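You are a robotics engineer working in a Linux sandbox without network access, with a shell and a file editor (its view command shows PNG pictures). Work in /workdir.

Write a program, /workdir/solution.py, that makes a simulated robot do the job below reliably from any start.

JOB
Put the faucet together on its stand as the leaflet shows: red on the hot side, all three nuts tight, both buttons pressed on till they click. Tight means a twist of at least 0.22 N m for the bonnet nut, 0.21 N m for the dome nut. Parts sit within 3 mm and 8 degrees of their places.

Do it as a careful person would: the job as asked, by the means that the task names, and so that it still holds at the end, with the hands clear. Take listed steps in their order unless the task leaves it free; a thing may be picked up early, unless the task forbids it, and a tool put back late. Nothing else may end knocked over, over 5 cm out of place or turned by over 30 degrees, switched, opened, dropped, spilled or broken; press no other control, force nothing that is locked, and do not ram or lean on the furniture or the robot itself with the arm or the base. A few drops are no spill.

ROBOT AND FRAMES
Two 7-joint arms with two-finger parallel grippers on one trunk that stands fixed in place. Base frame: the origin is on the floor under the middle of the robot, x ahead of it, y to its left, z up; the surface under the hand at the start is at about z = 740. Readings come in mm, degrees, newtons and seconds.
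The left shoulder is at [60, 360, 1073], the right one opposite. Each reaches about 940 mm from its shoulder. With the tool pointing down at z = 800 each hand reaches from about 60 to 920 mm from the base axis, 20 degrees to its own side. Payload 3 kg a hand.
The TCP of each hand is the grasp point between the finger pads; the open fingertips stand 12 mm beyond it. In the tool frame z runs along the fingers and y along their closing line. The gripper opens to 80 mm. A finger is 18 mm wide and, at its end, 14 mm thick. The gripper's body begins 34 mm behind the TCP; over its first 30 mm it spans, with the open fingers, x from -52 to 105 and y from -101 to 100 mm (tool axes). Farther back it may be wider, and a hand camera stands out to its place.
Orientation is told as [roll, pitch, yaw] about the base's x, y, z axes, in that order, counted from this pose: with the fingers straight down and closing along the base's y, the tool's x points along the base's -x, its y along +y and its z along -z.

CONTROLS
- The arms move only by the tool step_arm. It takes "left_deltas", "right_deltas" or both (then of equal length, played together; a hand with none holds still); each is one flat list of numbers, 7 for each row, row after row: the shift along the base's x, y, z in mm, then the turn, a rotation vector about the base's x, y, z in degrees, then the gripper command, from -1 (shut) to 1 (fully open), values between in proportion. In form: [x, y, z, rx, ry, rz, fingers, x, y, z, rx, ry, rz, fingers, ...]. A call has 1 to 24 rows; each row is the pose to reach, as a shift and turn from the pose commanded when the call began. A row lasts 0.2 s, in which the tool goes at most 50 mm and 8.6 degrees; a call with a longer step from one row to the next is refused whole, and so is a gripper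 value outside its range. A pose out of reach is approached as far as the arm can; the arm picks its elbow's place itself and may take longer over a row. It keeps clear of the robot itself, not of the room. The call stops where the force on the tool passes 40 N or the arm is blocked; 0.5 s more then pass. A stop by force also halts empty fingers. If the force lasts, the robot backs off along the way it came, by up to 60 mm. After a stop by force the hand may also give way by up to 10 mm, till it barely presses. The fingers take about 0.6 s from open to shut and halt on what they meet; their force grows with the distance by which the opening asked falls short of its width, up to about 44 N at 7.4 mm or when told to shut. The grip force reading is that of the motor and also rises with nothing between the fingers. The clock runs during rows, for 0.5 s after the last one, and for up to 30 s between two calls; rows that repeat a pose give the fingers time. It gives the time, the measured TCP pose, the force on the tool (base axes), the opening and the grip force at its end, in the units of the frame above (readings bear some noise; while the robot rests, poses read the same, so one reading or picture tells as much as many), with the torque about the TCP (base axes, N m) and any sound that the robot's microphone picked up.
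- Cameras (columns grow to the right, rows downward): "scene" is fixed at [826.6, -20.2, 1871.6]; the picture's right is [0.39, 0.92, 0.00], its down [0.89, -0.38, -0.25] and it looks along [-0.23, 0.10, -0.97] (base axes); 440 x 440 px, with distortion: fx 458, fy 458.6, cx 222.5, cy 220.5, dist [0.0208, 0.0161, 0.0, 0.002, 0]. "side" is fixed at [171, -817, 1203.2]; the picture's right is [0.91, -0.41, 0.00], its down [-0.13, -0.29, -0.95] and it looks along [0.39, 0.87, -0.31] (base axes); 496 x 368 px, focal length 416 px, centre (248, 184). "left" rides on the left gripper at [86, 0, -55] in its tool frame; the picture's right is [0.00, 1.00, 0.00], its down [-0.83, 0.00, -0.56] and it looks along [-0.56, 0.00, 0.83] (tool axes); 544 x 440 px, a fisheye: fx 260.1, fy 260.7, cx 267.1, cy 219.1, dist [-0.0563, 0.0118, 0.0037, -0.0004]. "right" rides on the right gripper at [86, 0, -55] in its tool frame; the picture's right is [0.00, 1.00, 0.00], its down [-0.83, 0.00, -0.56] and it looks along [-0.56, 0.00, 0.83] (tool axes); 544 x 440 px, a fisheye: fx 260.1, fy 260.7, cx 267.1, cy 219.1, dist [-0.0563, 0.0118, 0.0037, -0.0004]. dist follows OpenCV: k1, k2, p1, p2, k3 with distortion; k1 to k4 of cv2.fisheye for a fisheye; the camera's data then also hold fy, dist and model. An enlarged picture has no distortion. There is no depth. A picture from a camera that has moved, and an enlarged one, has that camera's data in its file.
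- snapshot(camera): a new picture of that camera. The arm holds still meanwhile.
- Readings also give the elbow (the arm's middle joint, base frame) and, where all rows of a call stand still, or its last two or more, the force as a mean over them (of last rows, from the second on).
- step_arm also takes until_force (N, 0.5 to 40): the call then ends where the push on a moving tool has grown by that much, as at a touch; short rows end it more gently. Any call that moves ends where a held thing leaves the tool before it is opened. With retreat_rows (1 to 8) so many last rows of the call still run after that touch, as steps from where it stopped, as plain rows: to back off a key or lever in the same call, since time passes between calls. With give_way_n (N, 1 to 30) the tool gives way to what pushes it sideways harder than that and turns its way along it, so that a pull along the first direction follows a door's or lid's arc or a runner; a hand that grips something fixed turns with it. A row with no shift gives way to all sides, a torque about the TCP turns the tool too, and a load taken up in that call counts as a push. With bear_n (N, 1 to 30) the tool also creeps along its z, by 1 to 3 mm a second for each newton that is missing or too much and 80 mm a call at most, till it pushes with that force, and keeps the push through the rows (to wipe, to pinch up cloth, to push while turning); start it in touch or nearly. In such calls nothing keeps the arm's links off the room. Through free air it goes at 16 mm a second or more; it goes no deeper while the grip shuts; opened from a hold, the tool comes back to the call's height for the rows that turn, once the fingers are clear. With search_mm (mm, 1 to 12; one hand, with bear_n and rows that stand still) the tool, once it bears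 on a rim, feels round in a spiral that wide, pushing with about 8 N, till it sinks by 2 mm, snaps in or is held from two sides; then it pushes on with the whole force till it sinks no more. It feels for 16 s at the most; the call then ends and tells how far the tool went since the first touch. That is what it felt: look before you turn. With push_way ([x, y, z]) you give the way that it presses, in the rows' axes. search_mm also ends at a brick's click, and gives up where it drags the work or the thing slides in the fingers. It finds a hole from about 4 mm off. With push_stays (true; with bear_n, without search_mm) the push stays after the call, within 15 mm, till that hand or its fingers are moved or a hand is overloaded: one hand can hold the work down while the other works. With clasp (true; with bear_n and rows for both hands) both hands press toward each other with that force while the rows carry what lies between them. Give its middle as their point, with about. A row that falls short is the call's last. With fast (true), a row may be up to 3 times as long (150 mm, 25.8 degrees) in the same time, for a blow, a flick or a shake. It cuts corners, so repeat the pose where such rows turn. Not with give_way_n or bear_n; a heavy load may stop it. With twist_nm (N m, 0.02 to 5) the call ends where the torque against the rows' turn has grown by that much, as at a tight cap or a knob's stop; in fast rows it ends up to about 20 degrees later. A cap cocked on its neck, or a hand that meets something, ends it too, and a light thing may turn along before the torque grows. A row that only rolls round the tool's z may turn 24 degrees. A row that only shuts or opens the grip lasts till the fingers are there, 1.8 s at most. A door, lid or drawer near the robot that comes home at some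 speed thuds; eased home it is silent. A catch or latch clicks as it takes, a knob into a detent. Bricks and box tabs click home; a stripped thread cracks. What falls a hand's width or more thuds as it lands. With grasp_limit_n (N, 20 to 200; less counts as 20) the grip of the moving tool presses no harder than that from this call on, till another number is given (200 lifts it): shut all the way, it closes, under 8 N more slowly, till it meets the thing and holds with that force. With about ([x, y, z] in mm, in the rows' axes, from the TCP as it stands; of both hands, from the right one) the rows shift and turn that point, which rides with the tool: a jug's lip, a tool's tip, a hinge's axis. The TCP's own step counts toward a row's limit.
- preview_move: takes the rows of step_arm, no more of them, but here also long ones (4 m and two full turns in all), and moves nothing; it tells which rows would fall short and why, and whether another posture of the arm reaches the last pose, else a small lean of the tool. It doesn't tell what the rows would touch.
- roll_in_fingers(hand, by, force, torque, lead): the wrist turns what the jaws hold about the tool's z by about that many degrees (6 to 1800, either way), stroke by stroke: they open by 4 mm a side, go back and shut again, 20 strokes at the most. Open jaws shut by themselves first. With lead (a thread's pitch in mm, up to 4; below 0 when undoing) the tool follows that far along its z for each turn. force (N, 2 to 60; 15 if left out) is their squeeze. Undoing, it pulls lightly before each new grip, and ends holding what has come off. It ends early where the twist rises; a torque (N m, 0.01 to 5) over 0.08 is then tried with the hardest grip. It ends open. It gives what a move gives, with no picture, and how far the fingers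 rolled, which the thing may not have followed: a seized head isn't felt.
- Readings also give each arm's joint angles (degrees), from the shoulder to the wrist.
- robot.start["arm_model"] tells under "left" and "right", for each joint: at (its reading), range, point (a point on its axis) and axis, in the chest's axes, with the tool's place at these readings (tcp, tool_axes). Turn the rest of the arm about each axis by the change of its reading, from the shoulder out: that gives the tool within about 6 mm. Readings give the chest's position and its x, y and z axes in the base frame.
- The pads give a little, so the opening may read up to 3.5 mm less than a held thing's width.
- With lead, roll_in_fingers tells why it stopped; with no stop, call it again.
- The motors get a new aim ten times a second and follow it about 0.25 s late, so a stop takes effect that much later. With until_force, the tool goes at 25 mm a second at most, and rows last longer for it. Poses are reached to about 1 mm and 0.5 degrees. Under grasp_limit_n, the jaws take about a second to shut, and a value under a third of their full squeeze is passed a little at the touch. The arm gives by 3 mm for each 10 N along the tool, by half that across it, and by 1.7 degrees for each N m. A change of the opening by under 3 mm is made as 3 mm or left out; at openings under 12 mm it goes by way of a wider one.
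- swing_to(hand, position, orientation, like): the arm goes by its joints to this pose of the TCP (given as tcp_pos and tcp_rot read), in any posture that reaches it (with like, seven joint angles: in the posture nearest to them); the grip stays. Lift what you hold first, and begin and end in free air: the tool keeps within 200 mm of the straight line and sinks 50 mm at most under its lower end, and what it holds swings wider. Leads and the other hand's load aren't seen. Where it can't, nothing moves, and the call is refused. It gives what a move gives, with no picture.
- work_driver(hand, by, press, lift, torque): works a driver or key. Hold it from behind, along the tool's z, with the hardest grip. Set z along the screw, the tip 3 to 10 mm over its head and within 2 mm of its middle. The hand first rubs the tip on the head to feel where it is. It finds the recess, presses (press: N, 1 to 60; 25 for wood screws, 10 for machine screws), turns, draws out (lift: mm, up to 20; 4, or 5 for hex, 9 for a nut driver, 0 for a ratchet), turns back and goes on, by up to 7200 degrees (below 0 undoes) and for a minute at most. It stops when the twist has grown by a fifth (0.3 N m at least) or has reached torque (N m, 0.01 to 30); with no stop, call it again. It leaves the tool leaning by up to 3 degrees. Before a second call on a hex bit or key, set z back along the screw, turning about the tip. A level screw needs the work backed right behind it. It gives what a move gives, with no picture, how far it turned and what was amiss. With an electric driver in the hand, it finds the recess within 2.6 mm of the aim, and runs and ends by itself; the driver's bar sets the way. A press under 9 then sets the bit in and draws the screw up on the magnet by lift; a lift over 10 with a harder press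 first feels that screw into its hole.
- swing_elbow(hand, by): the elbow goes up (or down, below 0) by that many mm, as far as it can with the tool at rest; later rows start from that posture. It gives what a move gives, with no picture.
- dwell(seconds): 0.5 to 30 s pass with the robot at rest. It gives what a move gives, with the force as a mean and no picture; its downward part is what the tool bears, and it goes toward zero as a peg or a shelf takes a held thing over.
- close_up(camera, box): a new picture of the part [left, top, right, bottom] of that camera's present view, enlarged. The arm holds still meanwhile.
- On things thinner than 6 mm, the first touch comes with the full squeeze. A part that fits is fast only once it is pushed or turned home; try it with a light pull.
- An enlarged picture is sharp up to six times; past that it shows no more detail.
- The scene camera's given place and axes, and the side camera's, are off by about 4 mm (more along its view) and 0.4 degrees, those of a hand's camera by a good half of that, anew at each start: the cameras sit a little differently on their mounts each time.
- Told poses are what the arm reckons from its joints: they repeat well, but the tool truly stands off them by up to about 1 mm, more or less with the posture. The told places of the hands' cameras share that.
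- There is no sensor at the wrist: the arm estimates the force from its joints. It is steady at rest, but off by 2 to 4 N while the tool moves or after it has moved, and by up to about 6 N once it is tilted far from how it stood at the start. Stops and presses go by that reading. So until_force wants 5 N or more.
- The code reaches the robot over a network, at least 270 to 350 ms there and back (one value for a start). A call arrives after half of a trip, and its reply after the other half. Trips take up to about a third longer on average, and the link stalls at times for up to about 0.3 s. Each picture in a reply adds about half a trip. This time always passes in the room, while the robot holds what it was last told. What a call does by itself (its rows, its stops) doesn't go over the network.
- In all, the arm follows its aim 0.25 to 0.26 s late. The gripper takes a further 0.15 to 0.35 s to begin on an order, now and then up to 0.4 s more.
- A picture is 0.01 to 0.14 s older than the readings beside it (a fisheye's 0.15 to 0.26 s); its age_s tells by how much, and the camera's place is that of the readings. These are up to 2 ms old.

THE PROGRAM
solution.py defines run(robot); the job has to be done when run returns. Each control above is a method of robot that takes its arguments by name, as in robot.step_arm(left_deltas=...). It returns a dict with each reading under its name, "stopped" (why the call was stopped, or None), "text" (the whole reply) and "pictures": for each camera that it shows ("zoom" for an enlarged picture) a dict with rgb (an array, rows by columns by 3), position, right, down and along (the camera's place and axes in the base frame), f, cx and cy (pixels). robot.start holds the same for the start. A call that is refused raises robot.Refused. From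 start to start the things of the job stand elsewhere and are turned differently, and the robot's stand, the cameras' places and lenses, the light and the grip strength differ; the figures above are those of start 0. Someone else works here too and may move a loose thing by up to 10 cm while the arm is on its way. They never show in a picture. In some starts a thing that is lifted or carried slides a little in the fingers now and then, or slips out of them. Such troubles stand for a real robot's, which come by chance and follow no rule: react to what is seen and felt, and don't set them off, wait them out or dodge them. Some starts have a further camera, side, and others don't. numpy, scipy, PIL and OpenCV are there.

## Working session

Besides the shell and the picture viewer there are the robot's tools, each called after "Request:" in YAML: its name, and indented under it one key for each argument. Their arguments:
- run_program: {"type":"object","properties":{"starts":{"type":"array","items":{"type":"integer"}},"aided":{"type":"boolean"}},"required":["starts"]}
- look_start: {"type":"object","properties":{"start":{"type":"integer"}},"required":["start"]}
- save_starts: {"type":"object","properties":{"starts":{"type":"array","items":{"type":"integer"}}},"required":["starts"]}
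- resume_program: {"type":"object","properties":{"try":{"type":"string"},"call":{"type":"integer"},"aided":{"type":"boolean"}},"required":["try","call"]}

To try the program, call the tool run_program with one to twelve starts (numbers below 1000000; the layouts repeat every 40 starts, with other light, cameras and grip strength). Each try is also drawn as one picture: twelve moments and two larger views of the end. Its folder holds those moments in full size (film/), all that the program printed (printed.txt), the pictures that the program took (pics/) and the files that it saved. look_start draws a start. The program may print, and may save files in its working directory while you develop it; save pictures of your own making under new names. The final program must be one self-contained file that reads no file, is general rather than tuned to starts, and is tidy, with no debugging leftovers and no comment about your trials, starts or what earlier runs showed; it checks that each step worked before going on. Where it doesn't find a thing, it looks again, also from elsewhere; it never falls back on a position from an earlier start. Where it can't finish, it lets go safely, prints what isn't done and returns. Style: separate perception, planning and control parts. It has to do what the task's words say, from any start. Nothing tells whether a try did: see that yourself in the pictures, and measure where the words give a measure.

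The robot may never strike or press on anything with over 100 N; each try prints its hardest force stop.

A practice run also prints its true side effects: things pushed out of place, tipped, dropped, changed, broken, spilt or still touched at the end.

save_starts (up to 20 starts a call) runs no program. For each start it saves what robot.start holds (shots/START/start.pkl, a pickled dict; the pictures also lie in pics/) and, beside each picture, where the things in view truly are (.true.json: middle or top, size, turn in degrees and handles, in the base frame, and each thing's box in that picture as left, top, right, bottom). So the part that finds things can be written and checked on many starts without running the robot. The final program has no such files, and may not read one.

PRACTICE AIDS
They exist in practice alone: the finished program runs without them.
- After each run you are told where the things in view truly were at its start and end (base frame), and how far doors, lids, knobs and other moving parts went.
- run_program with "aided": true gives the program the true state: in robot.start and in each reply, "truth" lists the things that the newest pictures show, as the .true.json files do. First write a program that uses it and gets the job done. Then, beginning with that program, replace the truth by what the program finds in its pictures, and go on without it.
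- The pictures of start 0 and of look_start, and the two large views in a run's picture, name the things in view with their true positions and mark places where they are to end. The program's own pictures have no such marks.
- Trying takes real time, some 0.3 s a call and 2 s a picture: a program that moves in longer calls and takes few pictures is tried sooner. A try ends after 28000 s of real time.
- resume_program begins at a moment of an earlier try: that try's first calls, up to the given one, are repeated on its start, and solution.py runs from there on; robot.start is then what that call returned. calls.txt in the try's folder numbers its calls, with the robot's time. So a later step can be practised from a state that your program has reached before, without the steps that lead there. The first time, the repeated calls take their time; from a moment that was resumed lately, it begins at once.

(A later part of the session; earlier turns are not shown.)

View /tmp/m.png

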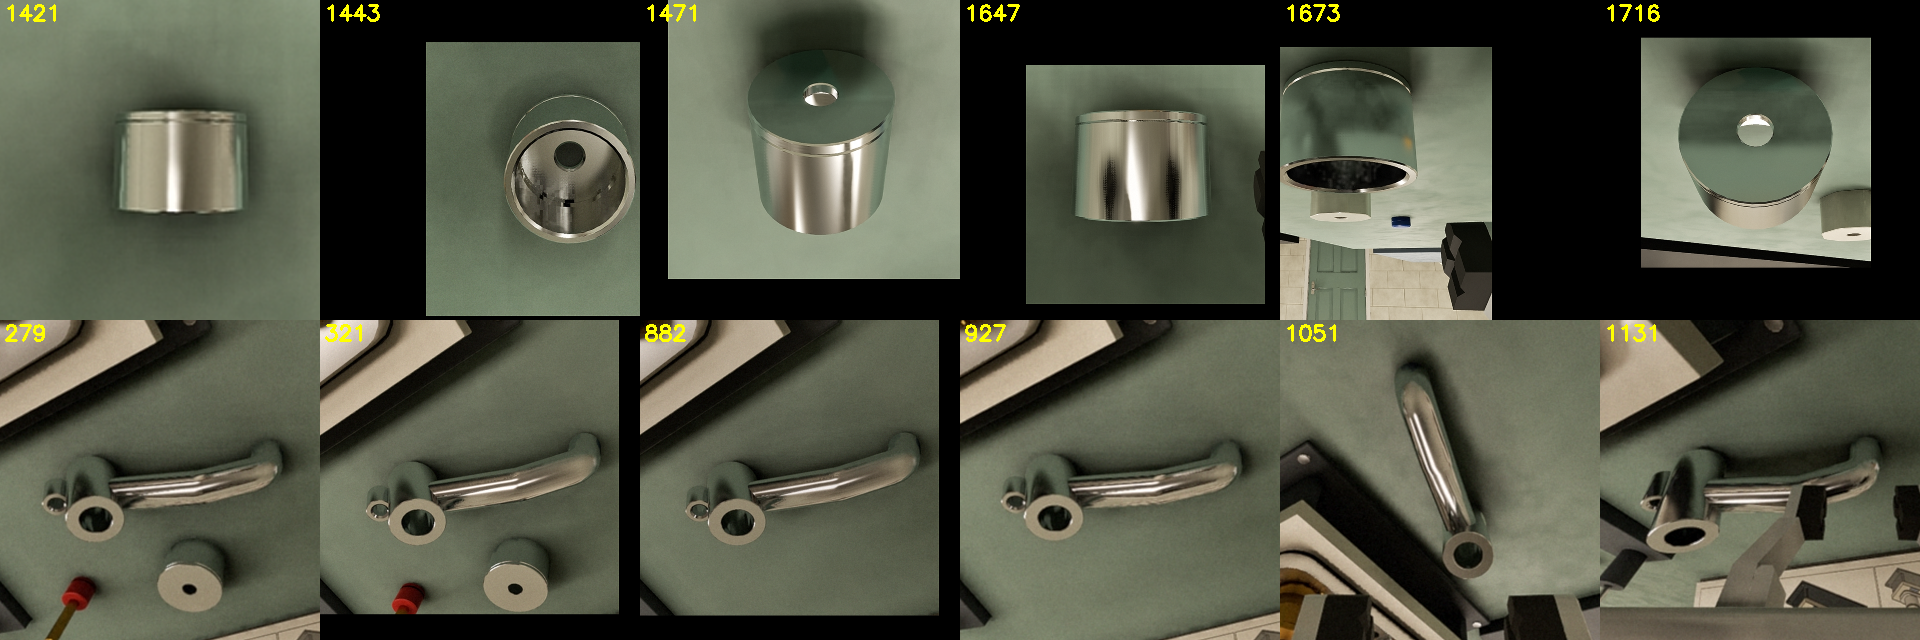

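View /workdir/runs/072_start33/film.png

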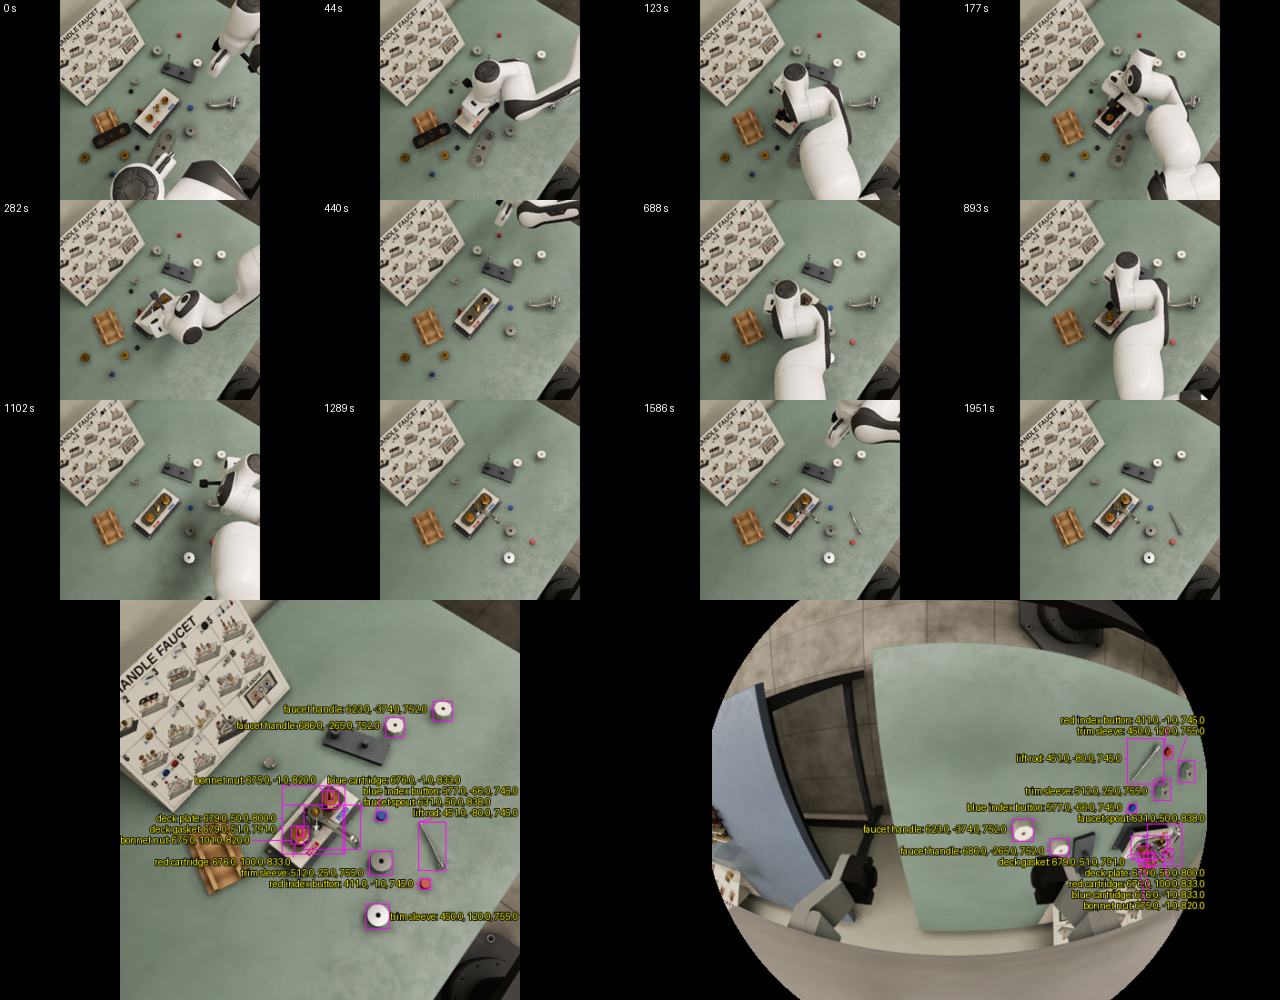

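```bash
cd /workdir/dev; wc -l p*.py; cat p4_planning.py
```

```text
   183 p1_geometry.py
   249 p2_shapes.py
   674 p3_perception.py
   603 p4_planning.py
   265 p5_control.py
   544 p6_job.py
    11 pics.py
  2529 total
# ======================================================================== planning

TRAVEL_Z = 898.0        # the hand and its load pass over everything on the table at this height
MOST_STRETCH, EASY_STRETCH = 715.0, 660.0       # from the shoulder to the wrist
LEAST_STRETCH, CRAMPED_STRETCH = 220.0, 330.0
MOST_TWIST, EASY_TWIST = 152.0, 110.0           # of the last joint, from the middle of its range
LEAST_FLEX, EASY_FLEX = 22.0, 40.0              # between the forearm and the tool
LIGHT_PUSH, FIRM_PUSH = 10.0, 34.0
HOME = 2.3              # a part that is no farther than this from its place is home
QUARTER_TURN = 20.0     # the cost of leaving a part a quarter turn from upright
SLANT_HEIGHT = 70.0     # above this height over a part, the hand is clear of the deck
MAKESHIFT = 70.0        # the cost of letting go of a part so that it may tip over

# Where each part is gripped: the height of the TCP over the part's foot, and the part's width there.
GRIPS = {GASKET: (11.5, 55), PLATE: (14, 55), SEAT: (17, 20), BONNET: (18, 35), DOME: (14.5, 28), SLEEVE: (31, 45),
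         HANDLE: (18, 40), ROD: (110, 14.6), SPOUT: (42, 30),
         **{shape: (48, 8) for shape in CARTRIDGES.values()}, **{shape: (14, 22) for shape in BUTTONS.values()}}


class Reach:
    """What an arm can reach with its elbow up."""
    UPPER_ARM, FOREARM, WRIST_LINK, HAND = 327.0, 393.0, 88.0, 207.0

    def __init__(self, start, side):
        model = start['arm_model'][side]
        self.shoulder = np.array(start['chest position']) + np.array(model['point'][0]) @ start['chest axes']
        self.middle_twist = np.mean(model['range'][6]) * np.sign(np.dot(model['axis'][6], model['tool_axes'][2]) * -1)

    def bend(self, pose, swivel=0.0):
        """With the elbow swung so far aside: the wrist, the forearm's direction and that on to the tool's axis."""
        fingers = pose[:3, 2]
        wrist = flange = pose[:3, 3] - self.HAND * fingers
        for _ in range(3):
            stretch, way = np.linalg.norm(wrist - self.shoulder), unit(wrist - self.shoulder)
            cosine = (self.FOREARM ** 2 + stretch ** 2 - self.UPPER_ARM ** 2) / (2 * self.FOREARM * stretch)
            dip, aside = np.arccos(min(cosine, 1.0)) - np.radians(12), np.radians(swivel)
            down = unit(way * way[2] - Z)
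            forearm = way * np.cos(dip) + (down * np.cos(aside) + np.cross(way, down) * np.sin(aside)) * np.sin(dip)
            link = unit(forearm - (forearm @ fingers) * fingers)
            wrist = flange - self.WRIST_LINK * link
        return wrist, forearm, link

    def posture(self, pose):
        """The stretch, the twist and the flex with which the arm holds the tool in a pose."""
        wrist, forearm, link = self.bend(pose)
        twist = np.degrees(np.arctan2(np.cross(link, pose[:3, 0]) @ pose[:3, 2], -link @ pose[:3, 0]))
        flex = np.degrees(np.arccos(forearm @ pose[:3, 2])) * (link[:2] @ (wrist - self.shoulder)[:2] > 0)
        return np.linalg.norm(wrist - self.shoulder), wrap(twist - self.middle_twist), flex

    def limbs(self, pose):
        """The room that the wrist and the forearm may take, wherever the arm puts its elbow."""
        solids = []
        for swivel in (-32, 0, 32):
            wrist, forearm, link = self.bend(pose, swivel)
            hinge = np.cross(link, pose[:3, 2])
            solids += [Cylinder(wrist - 45 * hinge, wrist + 40 * hinge, 50),
                       Cylinder(wrist + 40 * hinge, wrist + 130 * hinge, 56),
                       Cylinder(wrist, wrist - 300 * forearm, 52),
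                       Cylinder(wrist + 80 * hinge, wrist + 40 * hinge - 170 * forearm, 45),
                       Cylinder(wrist, wrist + (self.WRIST_LINK + 45) * link, 52)]
        return solids

    def cost(self, pose, room=0.0):
        """How awkward a pose is; infinite if it is out of reach or leaves less room than asked to twist."""
        stretch, twist, flex = self.posture(pose)
        twist = abs(twist) + room
        if not LEAST_STRETCH < stretch < MOST_STRETCH or twist > MOST_TWIST or flex < LEAST_FLEX:
            return np.inf
        return (stretch / 600 + 3 * ramp(stretch, EASY_STRETCH, MOST_STRETCH)
                + 2 * ramp(stretch, CRAMPED_STRETCH, LEAST_STRETCH) + 2 * ramp(flex, EASY_FLEX, LEAST_FLEX)
                + twist / 200 + 2 * ramp(twist, EASY_TWIST, MOST_TWIST))

    def route(self, start, goal, step=45.0):
        """Poses along the straight line to a goal that turn the way round which the last joint allows."""
        first, last = start[:3, :3], goal[:3, :3]
        swing = rotvec_of(turn_between(first[:, 2], last[:, 2]))
        roll = rotvec_of(last @ (turn(swing) @ first).T) @ -last[:, 2]
        unrolled = self.posture(frame(goal[:3, 3], turn(swing) @ first))[1]
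        drift = wrap(unrolled - self.posture(start)[1])
        wanted = self.posture(goal)[1] - self.posture(start)[1] - drift
        roll += 360 * round((wanted - roll) / 360) * (abs(roll) > 25)
        shift = goal[:3, 3] - start[:3, 3]
        count = int(np.ceil(max(1, np.linalg.norm(shift) / step, np.hypot(np.linalg.norm(swing), roll) / 8)))
        return [frame(start[:3, 3] + share * shift, turn(share * swing) @ first @ turn(-Z * share * roll))
                for share in np.arange(1, count + 1) / count]


@dataclass(eq=False)
class Grasp:
    pose: np.ndarray        # of the tool, in the part's frame
    width: float
    cost: float = 0.0
    play: float = 12.0      # how much wider than the part the fingers open
    slant: np.ndarray = 0.0     # the hand's level shift for each mm of height, near the part

    @property
    def opening(self):
        return self.width + self.play


def tool_pose(position, yaw=0.0, lean=0.0):
    """The tool pointing down, then leaning about its closing line (above 0: the camera rises)."""
    return frame(position, turn(Z * yaw) @ turn(Y * lean) @ TOOL_DOWN)


def plain_grasps(shape, spacing=15.0):
    """The grasps with which a part can be put in its place."""
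    height, width = GRIPS[shape]
    if shape in (GASKET, PLATE):        # at the middle: held to one side, they wedge on the post
        return [Grasp(tool_pose((3.5, 0, height), yaw), width) for yaw in (90, -90)]
    if shape is SPOUT:                  # leaning away from the hand that holds the tube
        return [Grasp(tool_pose(Z * height, 180, -10), width)]
    return [Grasp(tool_pose(Z * height, yaw), width) for yaw in np.arange(0, 360, spacing)]


def tube_grasp(spout, index=3, share=0.63, way=1, roll=0, skew=0):
    """From above on a lying spout's tube; with way 1 the camera is on the outlet's side."""
    up, tube = Y * np.sign(spout.pose[2, 1]), SPOUT.solids[index]
    axes = np.stack([way * tube.axis, np.cross(-up, way * tube.axis), -up], 1)
    middle = frame(tube.start + share * (tube.end - tube.start), axes @ turn(X * roll) @ turn(Z * skew))
    cost = abs(roll) / 10 + abs(skew) / 3 + (index == 4)
    return Grasp(middle @ frame(Z * -4), 2 * tube.radius, cost, max(12, 3 + abs(skew) * 0.55))


def spout_grasps(spout):
    """Across a lying spout's tube, also askew (the fingers swing it into line), or over its hub from end to end."""
    up = np.sign(spout.pose[2, 1])
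    turns = [(roll, 0) for roll in (0, 15, -15)] + [(roll, skew) for roll in (0, 9, -9) for skew in (20, -20, 30, -30)]
    return [tube_grasp(spout, *spot, way, roll, skew) for spot in ((2, 0.45), (2, 0.8), (3, 0.5), (4, 0.5))
            for way in (1, -1) for roll, skew in turns if not skew or spot[1] < 0.8] + \
           [Grasp(frame((0, 4 * up, 24.5), np.stack([way * up * X, way * Z, -up * Y], 1)), 49, 1.0) for way in (1, -1)]


def righting_grasps(shape):
    """From above on a part that has fallen over: across its axis, or failing that askew or from end to end."""
    part = shape.part
    width = GRIPS[part][1]
    if shape.round:
        middle = frame(Z * min(part.height / 2, part.height - 8.5), turn(X * 180))
        return [Grasp(middle @ tool_pose(Z * 6, yaw), width) for yaw in range(0, 360, 15)]

    def at(along, over, width, skew=0, *more):
        return [Grasp(frame(Z * along, turn(X * -90)) @ tool_pose(Z * over, yaw + skew), width, *more)
                for yaw in (90, -90)]

    if part is ROD:
        return at(107, 7, width) + at(80, 10, 5.2) + at(50, 10, 5.2) + at(20, 10, 5.2)
    endwise = at(part.height / 2, max(6, part.radius - 6), part.height, 90)
    if part not in CARTRIDGES.values():
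        return at(part.height / 2, 6, width) + endwise
    askew = [at(along, 6, width, way * skew, QUARTER_TURN, play) for way in (1, -1)     # the fingers swing it into line
             for along, width, skew, play in ((11, 20, 25, 16), (45, 8, 25, 20), (45, 8, 50, 36))]
    return at(11, 6, 20) + at(40, 6, 8) + endwise + sum(askew, [])


def upright_grasps(thing):
    """All grasps from straight above with which a part can be taken from where it lies."""
    if thing.shape is SPOUT:
        return spout_grasps(thing)
    if thing.shape in (GASKET, PLATE):      # across the strip, or over one end with a finger in the big hole
        height, width = GRIPS[thing.shape]
        return [Grasp(tool_pose((3.5, y, height), yaw), width, abs(y) / 40)
                for y in (-60, -48, -24, 0, 24, 48, 60) for yaw in (90, -90)] + \
               [Grasp(tool_pose((0, y, height + 1), yaw), 20.5, 3.0, 8.5) for y in (72.5, -72.5) for yaw in (0, 180)]
    return righting_grasps(thing.shape) if thing.shape.tumbled_from else plain_grasps(thing.shape, 7.5)


def leaned(grasp, lean, corner):
    """The grasp, leaning about its closing line, and holding so many mm toward the pads' lower corners."""
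    pad = frame((np.sign(lean) * corner, 0, max(6, 5 + abs(lean) / 12 + corner / 4)))
    return replace(grasp, pose=grasp.pose @ frame(Z * 6, turn(Y * lean)) @ inverse(pad),
                   cost=grasp.cost + abs(lean) / 10 + 2 * (corner > 2))


def off_the_floor(thing, grasp):
    """The grasp, drawn back as far as the hand needs to stay off what a part lies on; none if that is too far."""
    floor = thing.skin[:, 2].min() + 1.5
    if thing.shape.leans or thing.shape is ROD or floor < TABLE_Z + 5:
        floor = TABLE_Z
    rise = max(0.0, floor + 1 - lowest_point(thing.pose @ grasp.pose, grasp.opening))
    if rise < (3.5 if thing.shape.part.round else 6):
        return replace(grasp, pose=shifted(grasp.pose, thing.pose[2, :3] * rise))
    return None


def carrying_grasps(thing):
    """All grasps with which a part can be taken from where it lies, leaning ones too."""
    leans = [(0, 0)] + [(way * angle, 2 * (angle > 30)) for angle in range(12, 53, 4) for way in (1, -1)]
    leans += [(way * angle, 5) for angle in (32, 36, 40) for way in (1, -1) if thing.shape.height > 15]
    grasps = [off_the_floor(thing, leaned(grasp, *lean)) for grasp in upright_grasps(thing) for lean in leans]
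    return [grasp for grasp in grasps if grasp]


def fetching_grasps(thing):
    """The grasps with which a part can be taken on its way to the faucet."""
    if thing.shape is ROD:
        return carrying_grasps(thing)
    if thing.shape.part is ROD:     # leaning back over its knob
        return [grasp for grasp in carrying_grasps(thing) if grasp.pose[2, 2] < -0.6 and grasp.width > 10]
    if thing.shape.tumbled_from:
        return []
    return [tube_grasp(thing)] if thing.shape is SPOUT else plain_grasps(thing.shape)


def shifting_grasps(thing):
    """The grasps with which a part can be set down elsewhere; those that right a fallen one cost least."""
    if not thing.shape.tumbled_from and thing.shape is not ROD:
        return carrying_grasps(thing)
    prices = [(grasp, cheapest(ways_to_rest(thing.shape, grasp))[0]) for grasp in carrying_grasps(thing)]
    return [replace(grasp, cost=grasp.cost + price) for grasp, price in prices if price < MAKESHIFT]


def next_grasps(shape, rest):
    """If a part is let go on its side in a pose over the origin: how it then lies, and the grasps that right it."""
    for thing in at_rest(Thing(shape, shifted(rest, Z * TABLE_Z))):
        if thing.shape in ON_ITS_SIDE.values():
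            grasps = [grasp for grasp in fetching_grasps(thing) or shifting_grasps(thing) if grasp.cost < QUARTER_TURN]
            return Thing(thing.shape, shifted(thing.pose, -Z * TABLE_Z)), grasps
    return None, []


def lift(height, slant):
    """The shift by which the hand gets so high over a part: slanting, till it is clear of the deck."""
    return Z * height + slant * min(height, SLANT_HEIGHT)


class Obstacles:
    """The things around a place, as points, also lowered: what comes down to the place has to pass them."""
    DROPS = (0, 12, 25, 50, 80, 120)

    def __init__(self, things, place, slant=0.0, span=260):
        self.things, self.slant, self.points, self.owners = things, slant, np.zeros((0, 3)), np.zeros(0, int)
        for index, thing in enumerate(things):
            skin = thing.skin[np.linalg.norm(thing.skin[:, :2] - place[:2], axis=1) < span]
            if len(skin):
                points = np.vstack([skin - lift(drop, slant) for drop in self.DROPS])
                points = points[points[:, 2] > TABLE_Z]
                points = points[np.unique(np.rint(points / 3) @ [1, 1e3, 1e6], return_index=True)[1]]
                self.points = np.vstack([self.points, points])
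                self.owners = np.append(self.owners, np.full(len(points), index))

    def clearance(self, body, above=-np.inf):
        """How near a body comes to the points above a height (30 at most), and to which thing."""
        local = carry(inverse(body.pose), self.points)
        best, owner = 30.0, None
        for solid in body.shape.solids:
            low, high = solid.bounds
            near = np.all((local > low - best) & (local < high + best), 1) & (self.points[:, 2] > above)
            if near.any():
                distances = solid.distance(local[near])
                if distances.min() < best:
                    best, owner = distances.min(), self.things[self.owners[near][distances.argmin()]]
        return best, owner

    @cached_property
    def tall(self):
        points = np.vstack([thing.skin for thing in self.things] + [np.zeros((0, 3))])
        return points[points[:, 2] > TABLE_Z + 25]

    def meet(self, solids):
        """Whether the table or something tall, near or far, touches one of the solids."""
        for solid in solids:
            low, high = solid.bounds
            near = self.tall[np.all((self.tall > low - 2) & (self.tall < high + 2), 1)]
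            if low[2] < TABLE_Z + 15 or np.any(solid.distance(near) < 2):
                return True
        return False

    def hide(self, tool, point):
        """Whether something stands between the hand's camera and a point."""
        ray = point + np.linspace(0.1, 1, 25)[:, None] * (carry(tool, (86, 0, -55)) - point)
< truncated lines 281-342 >
...t in UPSIDE_DOWN:
        rests.append((2 * QUARTER_TURN * (part in UPSIDE_DOWN), turn(X * 180)))
    tilts = [(abs(tilt) / 3, turn(closing * tilt)) for tilt in ((0, 5, -5, 10, -10, 14, -14) if part.round else (0,))]
    choices = [(cost + more, rest @ tilt) for cost, rest in rests for more, tilt in tilts]
    ways = []
    endwise = part.round and abs(closing[2]) > 0.9
    for cost, rotation in [*choices, (QUARTER_TURN if endwise else MAKESHIFT, TOOL_DOWN @ grasp.pose[:3, :3].T)]:
        if rotation[2] @ grasp.pose[:3, 2] < -0.4:
            pose = centred(shape, frame(-Z * (part.skin @ rotation[2]).min(), rotation))
            rise = max(0.0, -lowest_point(pose @ grasp.pose, grasp.opening))
            if rise < 6:
                ways.append((cost + rise / 2, shifted(pose, Z * rise)))
    return sorted(ways, key=lambda way: way[0])


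def travel_height(tool, load=None):
    """The height of the TCP at which the hand, turned like this, and its load pass over everything."""
    lowest = lowest_point(tool, 40)
    if load is not None:
        lowest = min(lowest, carry(tool, load.skin)[:, 2].min())
    return TRAVEL_Z + tool[2, 3] - lowest


@dataclass(eq=False)
class Step:
    """A step of the leaflet. Heights are over the deck."""
    title: str
    shape: Shape
    place: tuple            # of the part's foot, in the stand's frame
    entry: float            # from this height down, its foot may touch the stand
    caught: float           # below this height, it has found its way in
    release: float          # the hand takes it down to this height, or as far as it goes
    top: float              # the height of the face that is pressed once it is home
    straddle: float = 0.0   # the opening of the fingers that press it
    force: float = LIGHT_PUSH
    screwed: bool = False
    clicks: bool = False

    @property
    def part(self):
        return Thing(self.shape, frame(self.place))

    @property
    def leeway(self):
        """How far above its place the part may be felt and yet be driven home; a seat would only wedge."""
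        return HOME if self.shape is SEAT else self.caught - self.place[2] + 1


def both_sides(title, shapes, foot, *numbers, **more):
    return [Step(f'{title} on the {side} side', shape, (0, y, foot), *numbers, **more)
            for side, y, shape in zip(('hot', 'cold'), (VALVE_Y, -VALVE_Y), shapes)]


STEPS = [
    Step('the gasket', GASKET, (0, 0, 0), 75, 72, 28.7, 3, 21, FIRM_PUSH),
    Step('the deck plate', PLATE, (0, 0, 3), 75, 28.8, 27, 13, 21),
    *both_sides('the valve seat', [SEAT] * 2, 4, 30, 27.3, 25, VALVE_TOP),
    *both_sides('the cartridge', CARTRIDGES.values(), 14, 30, 28.5, 12, 73, force=FIRM_PUSH),
    *both_sides('the bonnet nut', [BONNET] * 2, 21.5, 73, 29, 24, 37.5, 14, screwed=True),
    Step('the spout', SPOUT, (0, 0, 13.5), 75, 16.5, 11.5, 63, 20),
    Step('the dome nut', DOME, (0, 0, 63), 75, 74, 70, 81, screwed=True),
    *both_sides('the trim sleeve', [SLEEVE] * 2, 13, 73, 17, 11, 43, 14),
    *both_sides('the handle', [HANDLE] * 2, 43, 73, 47, 41, 67, 14),
    *both_sides('the button', BUTTONS.values(), 68, 73, 72, 66.5, 79, force=FIRM_PUSH, clicks=True),
    Step('the lift rod', ROD, (ROD_X, 0, -12), 32, -8, -14, 104),
]


@dataclass(eq=False)
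class Errand:
    """A hand takes a part with a grasp."""
    cost: float
    side: str
    thing: Thing
    grasp: Grasp


def cheapest(options):
    """Of (cost, ...) entries the one that costs least; an infinite cost if there is none."""
    return min(options, key=lambda option: option[0], default=(np.inf, None))


def opposite(side):
    return 'right' if side == 'left' else 'left'


class Planner:
    """Chooses hands, grasps and poses from what is known of the scene."""

    def __init__(self, scene, reaches):
        self.scene, self.reaches = scene, reaches
        self.failures = []      # the tool's poses in which grasps have gone wrong

    @contextmanager
    def trying(self, tool):
        """Count a pose of the tool among the failures, unless all goes well with it."""
        self.failures.append(tool)
        yield
        self.failures.pop()

    def grasps(self, side, thing, grasps):
        """Rate some grasps, but for those that keep failing. A part under the deck may be come at on a slant."""
        failed = [sum(alike(thing.pose @ grasp.pose, tool, 15, 25) for tool in self.failures) for grasp in grasps]
        grasps = [replace(grasp, cost=grasp.cost + 5 * count) for grasp, count in zip(grasps, failed) if count < 3]
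        others, way_out = self.scene.things(side, thing), self.way_out(side, thing)
        rated, blockers = rate_grasps(self.reaches[side], thing, grasps, Obstacles(others, thing.position))
        if way_out.any():
            obstacles = Obstacles(others, thing.position, 0.6 * unit(way_out))
            rated += [replace(grasp, cost=grasp.cost + 2)
                      for grasp in rate_grasps(self.reaches[side], thing, grasps, obstacles)[0]]
        return sorted(rated, key=lambda grasp: grasp.cost), blockers

    def goal(self, side, step, grasp, thing=None):
        """(cost, pose) in which a hand best brings a part to its place."""
        stand = self.scene.stand[side]
        goals = [stand @ frame((*step.place[:2], max(step.release, step.place[2]) + 2))]
        if step.shape.round:
            own = heading(-grasp.pose[:3, 0])
            goals = [goals[0] @ frame(rotation=turn(Z * (yaw - own))) for yaw in range(0, 360, 30)]
        obstacles = Obstacles(self.scene.things(side, thing, STEPS.index(step)), goals[0][:3, 3])
        return cheapest([(tool_cost(self.reaches[side], tool, grasp.width + 7, obstacles, 45 * step.screwed)
                          + 2 * obstacles.hide(tool, goal[:3, 3] + Z * step.shape.height), goal)
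                         for goal, tool in zip(goals, goals @ grasp.pose)])

    def meeting(self, side, grasp):
        """(cost, pose) in which a hand that holds the spout's tube best offers the hub to the other hand."""
        outward, up = (1 if side == 'left' else -1), -np.sign(grasp.pose[1, 2])
        axes = np.stack([up * outward * X, up * unit((0, outward, 1)), unit((0, -outward, 1))], 1)
        poses = [frame((x, 0, 1010), turn(Z * yaw) @ axes) @ frame((40, 0, -40))
                 for x in (500, 560) for yaw in range(-30, 31, 15)]
        taking = plain_grasps(SPOUT)[0].pose
        return cheapest([(self.reaches[side].cost(pose @ grasp.pose) + self.reaches[opposite(side)].cost(pose @ taking),
                          pose) for pose in poses])

    def fetching(self, step):
        """The best errand that gets a step's part to its place, if there is one."""
        errands = []
        for thing in self.scene.lying(step.shape):
            for side in self.reaches:
                grasps = self.grasps(side, thing, fetching_grasps(thing))[0]
                for grasp in grasps[:1] if step.shape.round and step.shape is not ROD else grasps:
                    if thing.shape is SPOUT:
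                        rest = self.meeting(side, grasp)[0]
                        rest += self.goal(opposite(side), step, plain_grasps(SPOUT)[0], thing)[0]
                    else:
                        rest = self.goal(side, step, grasp, thing)[0]
                    errands.append(Errand(grasp.cost + rest, side, thing, grasp))
        return min((errand for errand in errands if errand.cost < np.inf), key=lambda errand: errand.cost, default=None)

    def faucet(self, side, steps):
        """The parts that some steps put on the stand."""
        return [Thing(step.shape, self.scene.stand[side] @ step.part.pose) for step in steps]

    def free_spots(self, side, thing):
        """Places in front of the robot with room for a part and a hand, the best first."""
        others = [*self.scene.things(side, thing), *self.faucet(side, STEPS)]
        taken = cKDTree(np.vstack([other.skin[:, :2] for other in others]))
        spots = np.stack(np.meshgrid(np.arange(410, 680, 20), np.arange(-420, 421, 20), [TABLE_Z]), -1).reshape(-1, 3)
        radius = np.linalg.norm((thing.shape.skin - thing.shape.middle)[:, :2], axis=1).max()
        room = taken.query(spots[:, :2])[0] - radius
        costs = np.abs(spots[:, 1]) / 200 + np.abs(spots[:, 0] - 450) / 200 - np.minimum(room, 70) / 25
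        useful = (room > 15) & (np.linalg.norm(spots - thing.middle, axis=1) > 60)
        chosen = []
        for spot in spots[useful][np.argsort(costs[useful])]:
            if all(np.linalg.norm(spot - other) > 45 for other in chosen):
                chosen.append(spot)
        return chosen[:20]

    def resting_place(self, side, thing, grasp):
        """(cost, pose) in which a hand best lets go of a part on the table; a rod held upright goes in its holder."""
        holders = [other.pose for other in self.scene.furniture if other.shape is HOLDER]
        if thing.shape is ROD and holders and cheapest(ways_to_rest(ROD, grasp))[0] >= MAKESHIFT:
            poses = [holders[0] @ frame(ROD_SOCKET, turn(Z * yaw)) for yaw in range(0, 360, 30)]
            return cheapest([(self.reaches[side].cost(pose @ grasp.pose), pose) for pose in poses])
        spots = self.free_spots(side, thing)
        yaws = range(-60, 61, 30) if thing.shape is SPOUT else range(0, 360, 30)
        for price, rest in ways_to_rest(thing.shape, grasp):
            fallen, sequels = next_grasps(thing.shape, rest)
            for spot in spots:
                obstacles = Obstacles(self.scene.things(side, thing), spot)
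                options = []
                for place in [frame(spot, turn(Z * yaw)) for yaw in yaws]:
                    cost = price + tool_cost(self.reaches[side], place @ rest @ grasp.pose, grasp.opening, obstacles)
                    if thing.shape in (GASKET, PLATE):      # best turned as it is to be on the stand
                        cost += abs(heading((inverse(self.scene.stand[side]) @ place @ rest)[:, 0])) / 30
                    if sequels and cost < np.inf:
                        then = Thing(fallen.shape, place @ fallen.pose)
                        cost += min([sequel.cost / 2 for reach in self.reaches.values()
                                     for sequel in rate_grasps(reach, then, sequels, obstacles, 1)[0]], default=np.inf)
                    options.append((cost, place @ rest))
                if cheapest(options)[0] < np.inf:
                    return cheapest(options)
        return np.inf, None

    def shifting(self, things, depth=2):
        """The best errand that moves one of the things to a free spot, or else one of those in their way."""
        errands, blockers = [], []
        for thing in things:
            for side in self.reaches:
                grasps, in_the_way = self.grasps(side, thing, shifting_grasps(thing))
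                blockers += in_the_way
                for grasp in grasps:
                    cost = self.resting_place(side, thing, grasp)[0]
                    if cost < MAKESHIFT:
                        errands.append(Errand(grasp.cost + cost, side, thing, grasp))
                        break
        blockers = [thing for thing in self.scene.loose if thing in blockers and thing.shape is not GASKET]
        if not errands and blockers and depth:
            return self.shifting(blockers, depth - 1)
        return min(errands, key=lambda errand: errand.cost, default=None)

    def shut_in(self):
        """The loose parts that no hand could fetch when their turn comes, with the faucet as it will then be."""
        order, things = [step.shape for step in STEPS], []
        for thing in self.scene.loose:
            index = order.index(thing.shape.part)
            later = [other for other in self.scene.loose
                     if other is not thing and order.index(other.shape.part) >= index]
            for side, reach in self.reaches.items():
                then = [Thing(STAND, self.scene.stand[side]), *self.faucet(side, STEPS[:index]), *self.scene.furniture]
                if rate_grasps(reach, thing, fetching_grasps(thing), Obstacles(then + later, thing.position), 1)[0]:
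                    break
            else:
                things.append(thing)
        return things

    def way_out(self, side, thing):
        """The least level shift that takes a lying part out from under the deck's edge."""
        stand = self.scene.stand[side]
        skin, (low, high) = carry(inverse(stand), thing.skin), STAND.solids[0].bounds
        skin = skin[skin[:, 2] < low[2]]
        for shift in [length * way for length in range(0, 60, 3) for way in (X, -X, Y, -Y)]:
            if not np.all((skin + shift > low - 2.5)[:, :2] & (skin + shift < high + 2.5)[:, :2], 1).any():
                return stand[:3, :3] @ shift
        return 0 * X

    def at_the_post(self, tools, opening):
        """(cost, side, pose): the best hand and the best of some poses, given in the stand's frame."""
        options = []
        for side, reach in self.reaches.items():
            stand = self.scene.stand[side]
            obstacles = Obstacles(self.scene.furniture + self.scene.loose, stand[:3, 3])
            options += [(tool_cost(reach, stand @ tool, opening, obstacles) + index / 100, side, stand @ tool)
                        for index, tool in enumerate(tools)]
        return cheapest(options)

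    def holding(self, step, foot):
        """(cost, side, pose) in which a hand best holds a round part in its place, with its foot at a height."""
        grasp = plain_grasps(step.shape)[0]
        goals = {side: self.goal(side, step, grasp) for side in self.reaches}
        return cheapest([(cost, side, at_height(goal, self.scene.stand[side][2, 3] + foot) @ grasp.pose)
                         for side, (cost, goal) in goals.items()])

    def pressing(self, step, nudge=0.0):
        """(cost, side, pose) in which a hand's fingertips best press on a part that is home.

        A strip is pressed so far from its middle line: that frees one that has rolled and jammed.
        """
        if step.shape in (GASKET, PLATE):       # leaning, so that the hand's body clears the post
            return self.at_the_post([tool_pose((nudge, 0, step.top), yaw, 45) @ frame((9, 0, -FINGERTIP))
                                     for yaw in (180, 165, 195, 0, 15, -15)], step.straddle)
        options = []
        for side, reach in self.reaches.items():
            spot = self.scene.stand[side] @ frame((*step.place[:2], step.top))
            beside = [thing for thing in self.scene.things(side)
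                      if thing.shape is STAND and step.place[1] or apart(thing.pose, spot) > 10]
            obstacles = Obstacles(beside, spot[:3, 3])
            tools = [spot @ tool_pose(Z * FINGERTIP, yaw) for yaw in range(0, 360, 30)]
            options += [(tool_cost(reach, tool, step.straddle, obstacles) + index / 100, side, tool)
                        for index, tool in enumerate(tools)]
        return cheapest(options)
```

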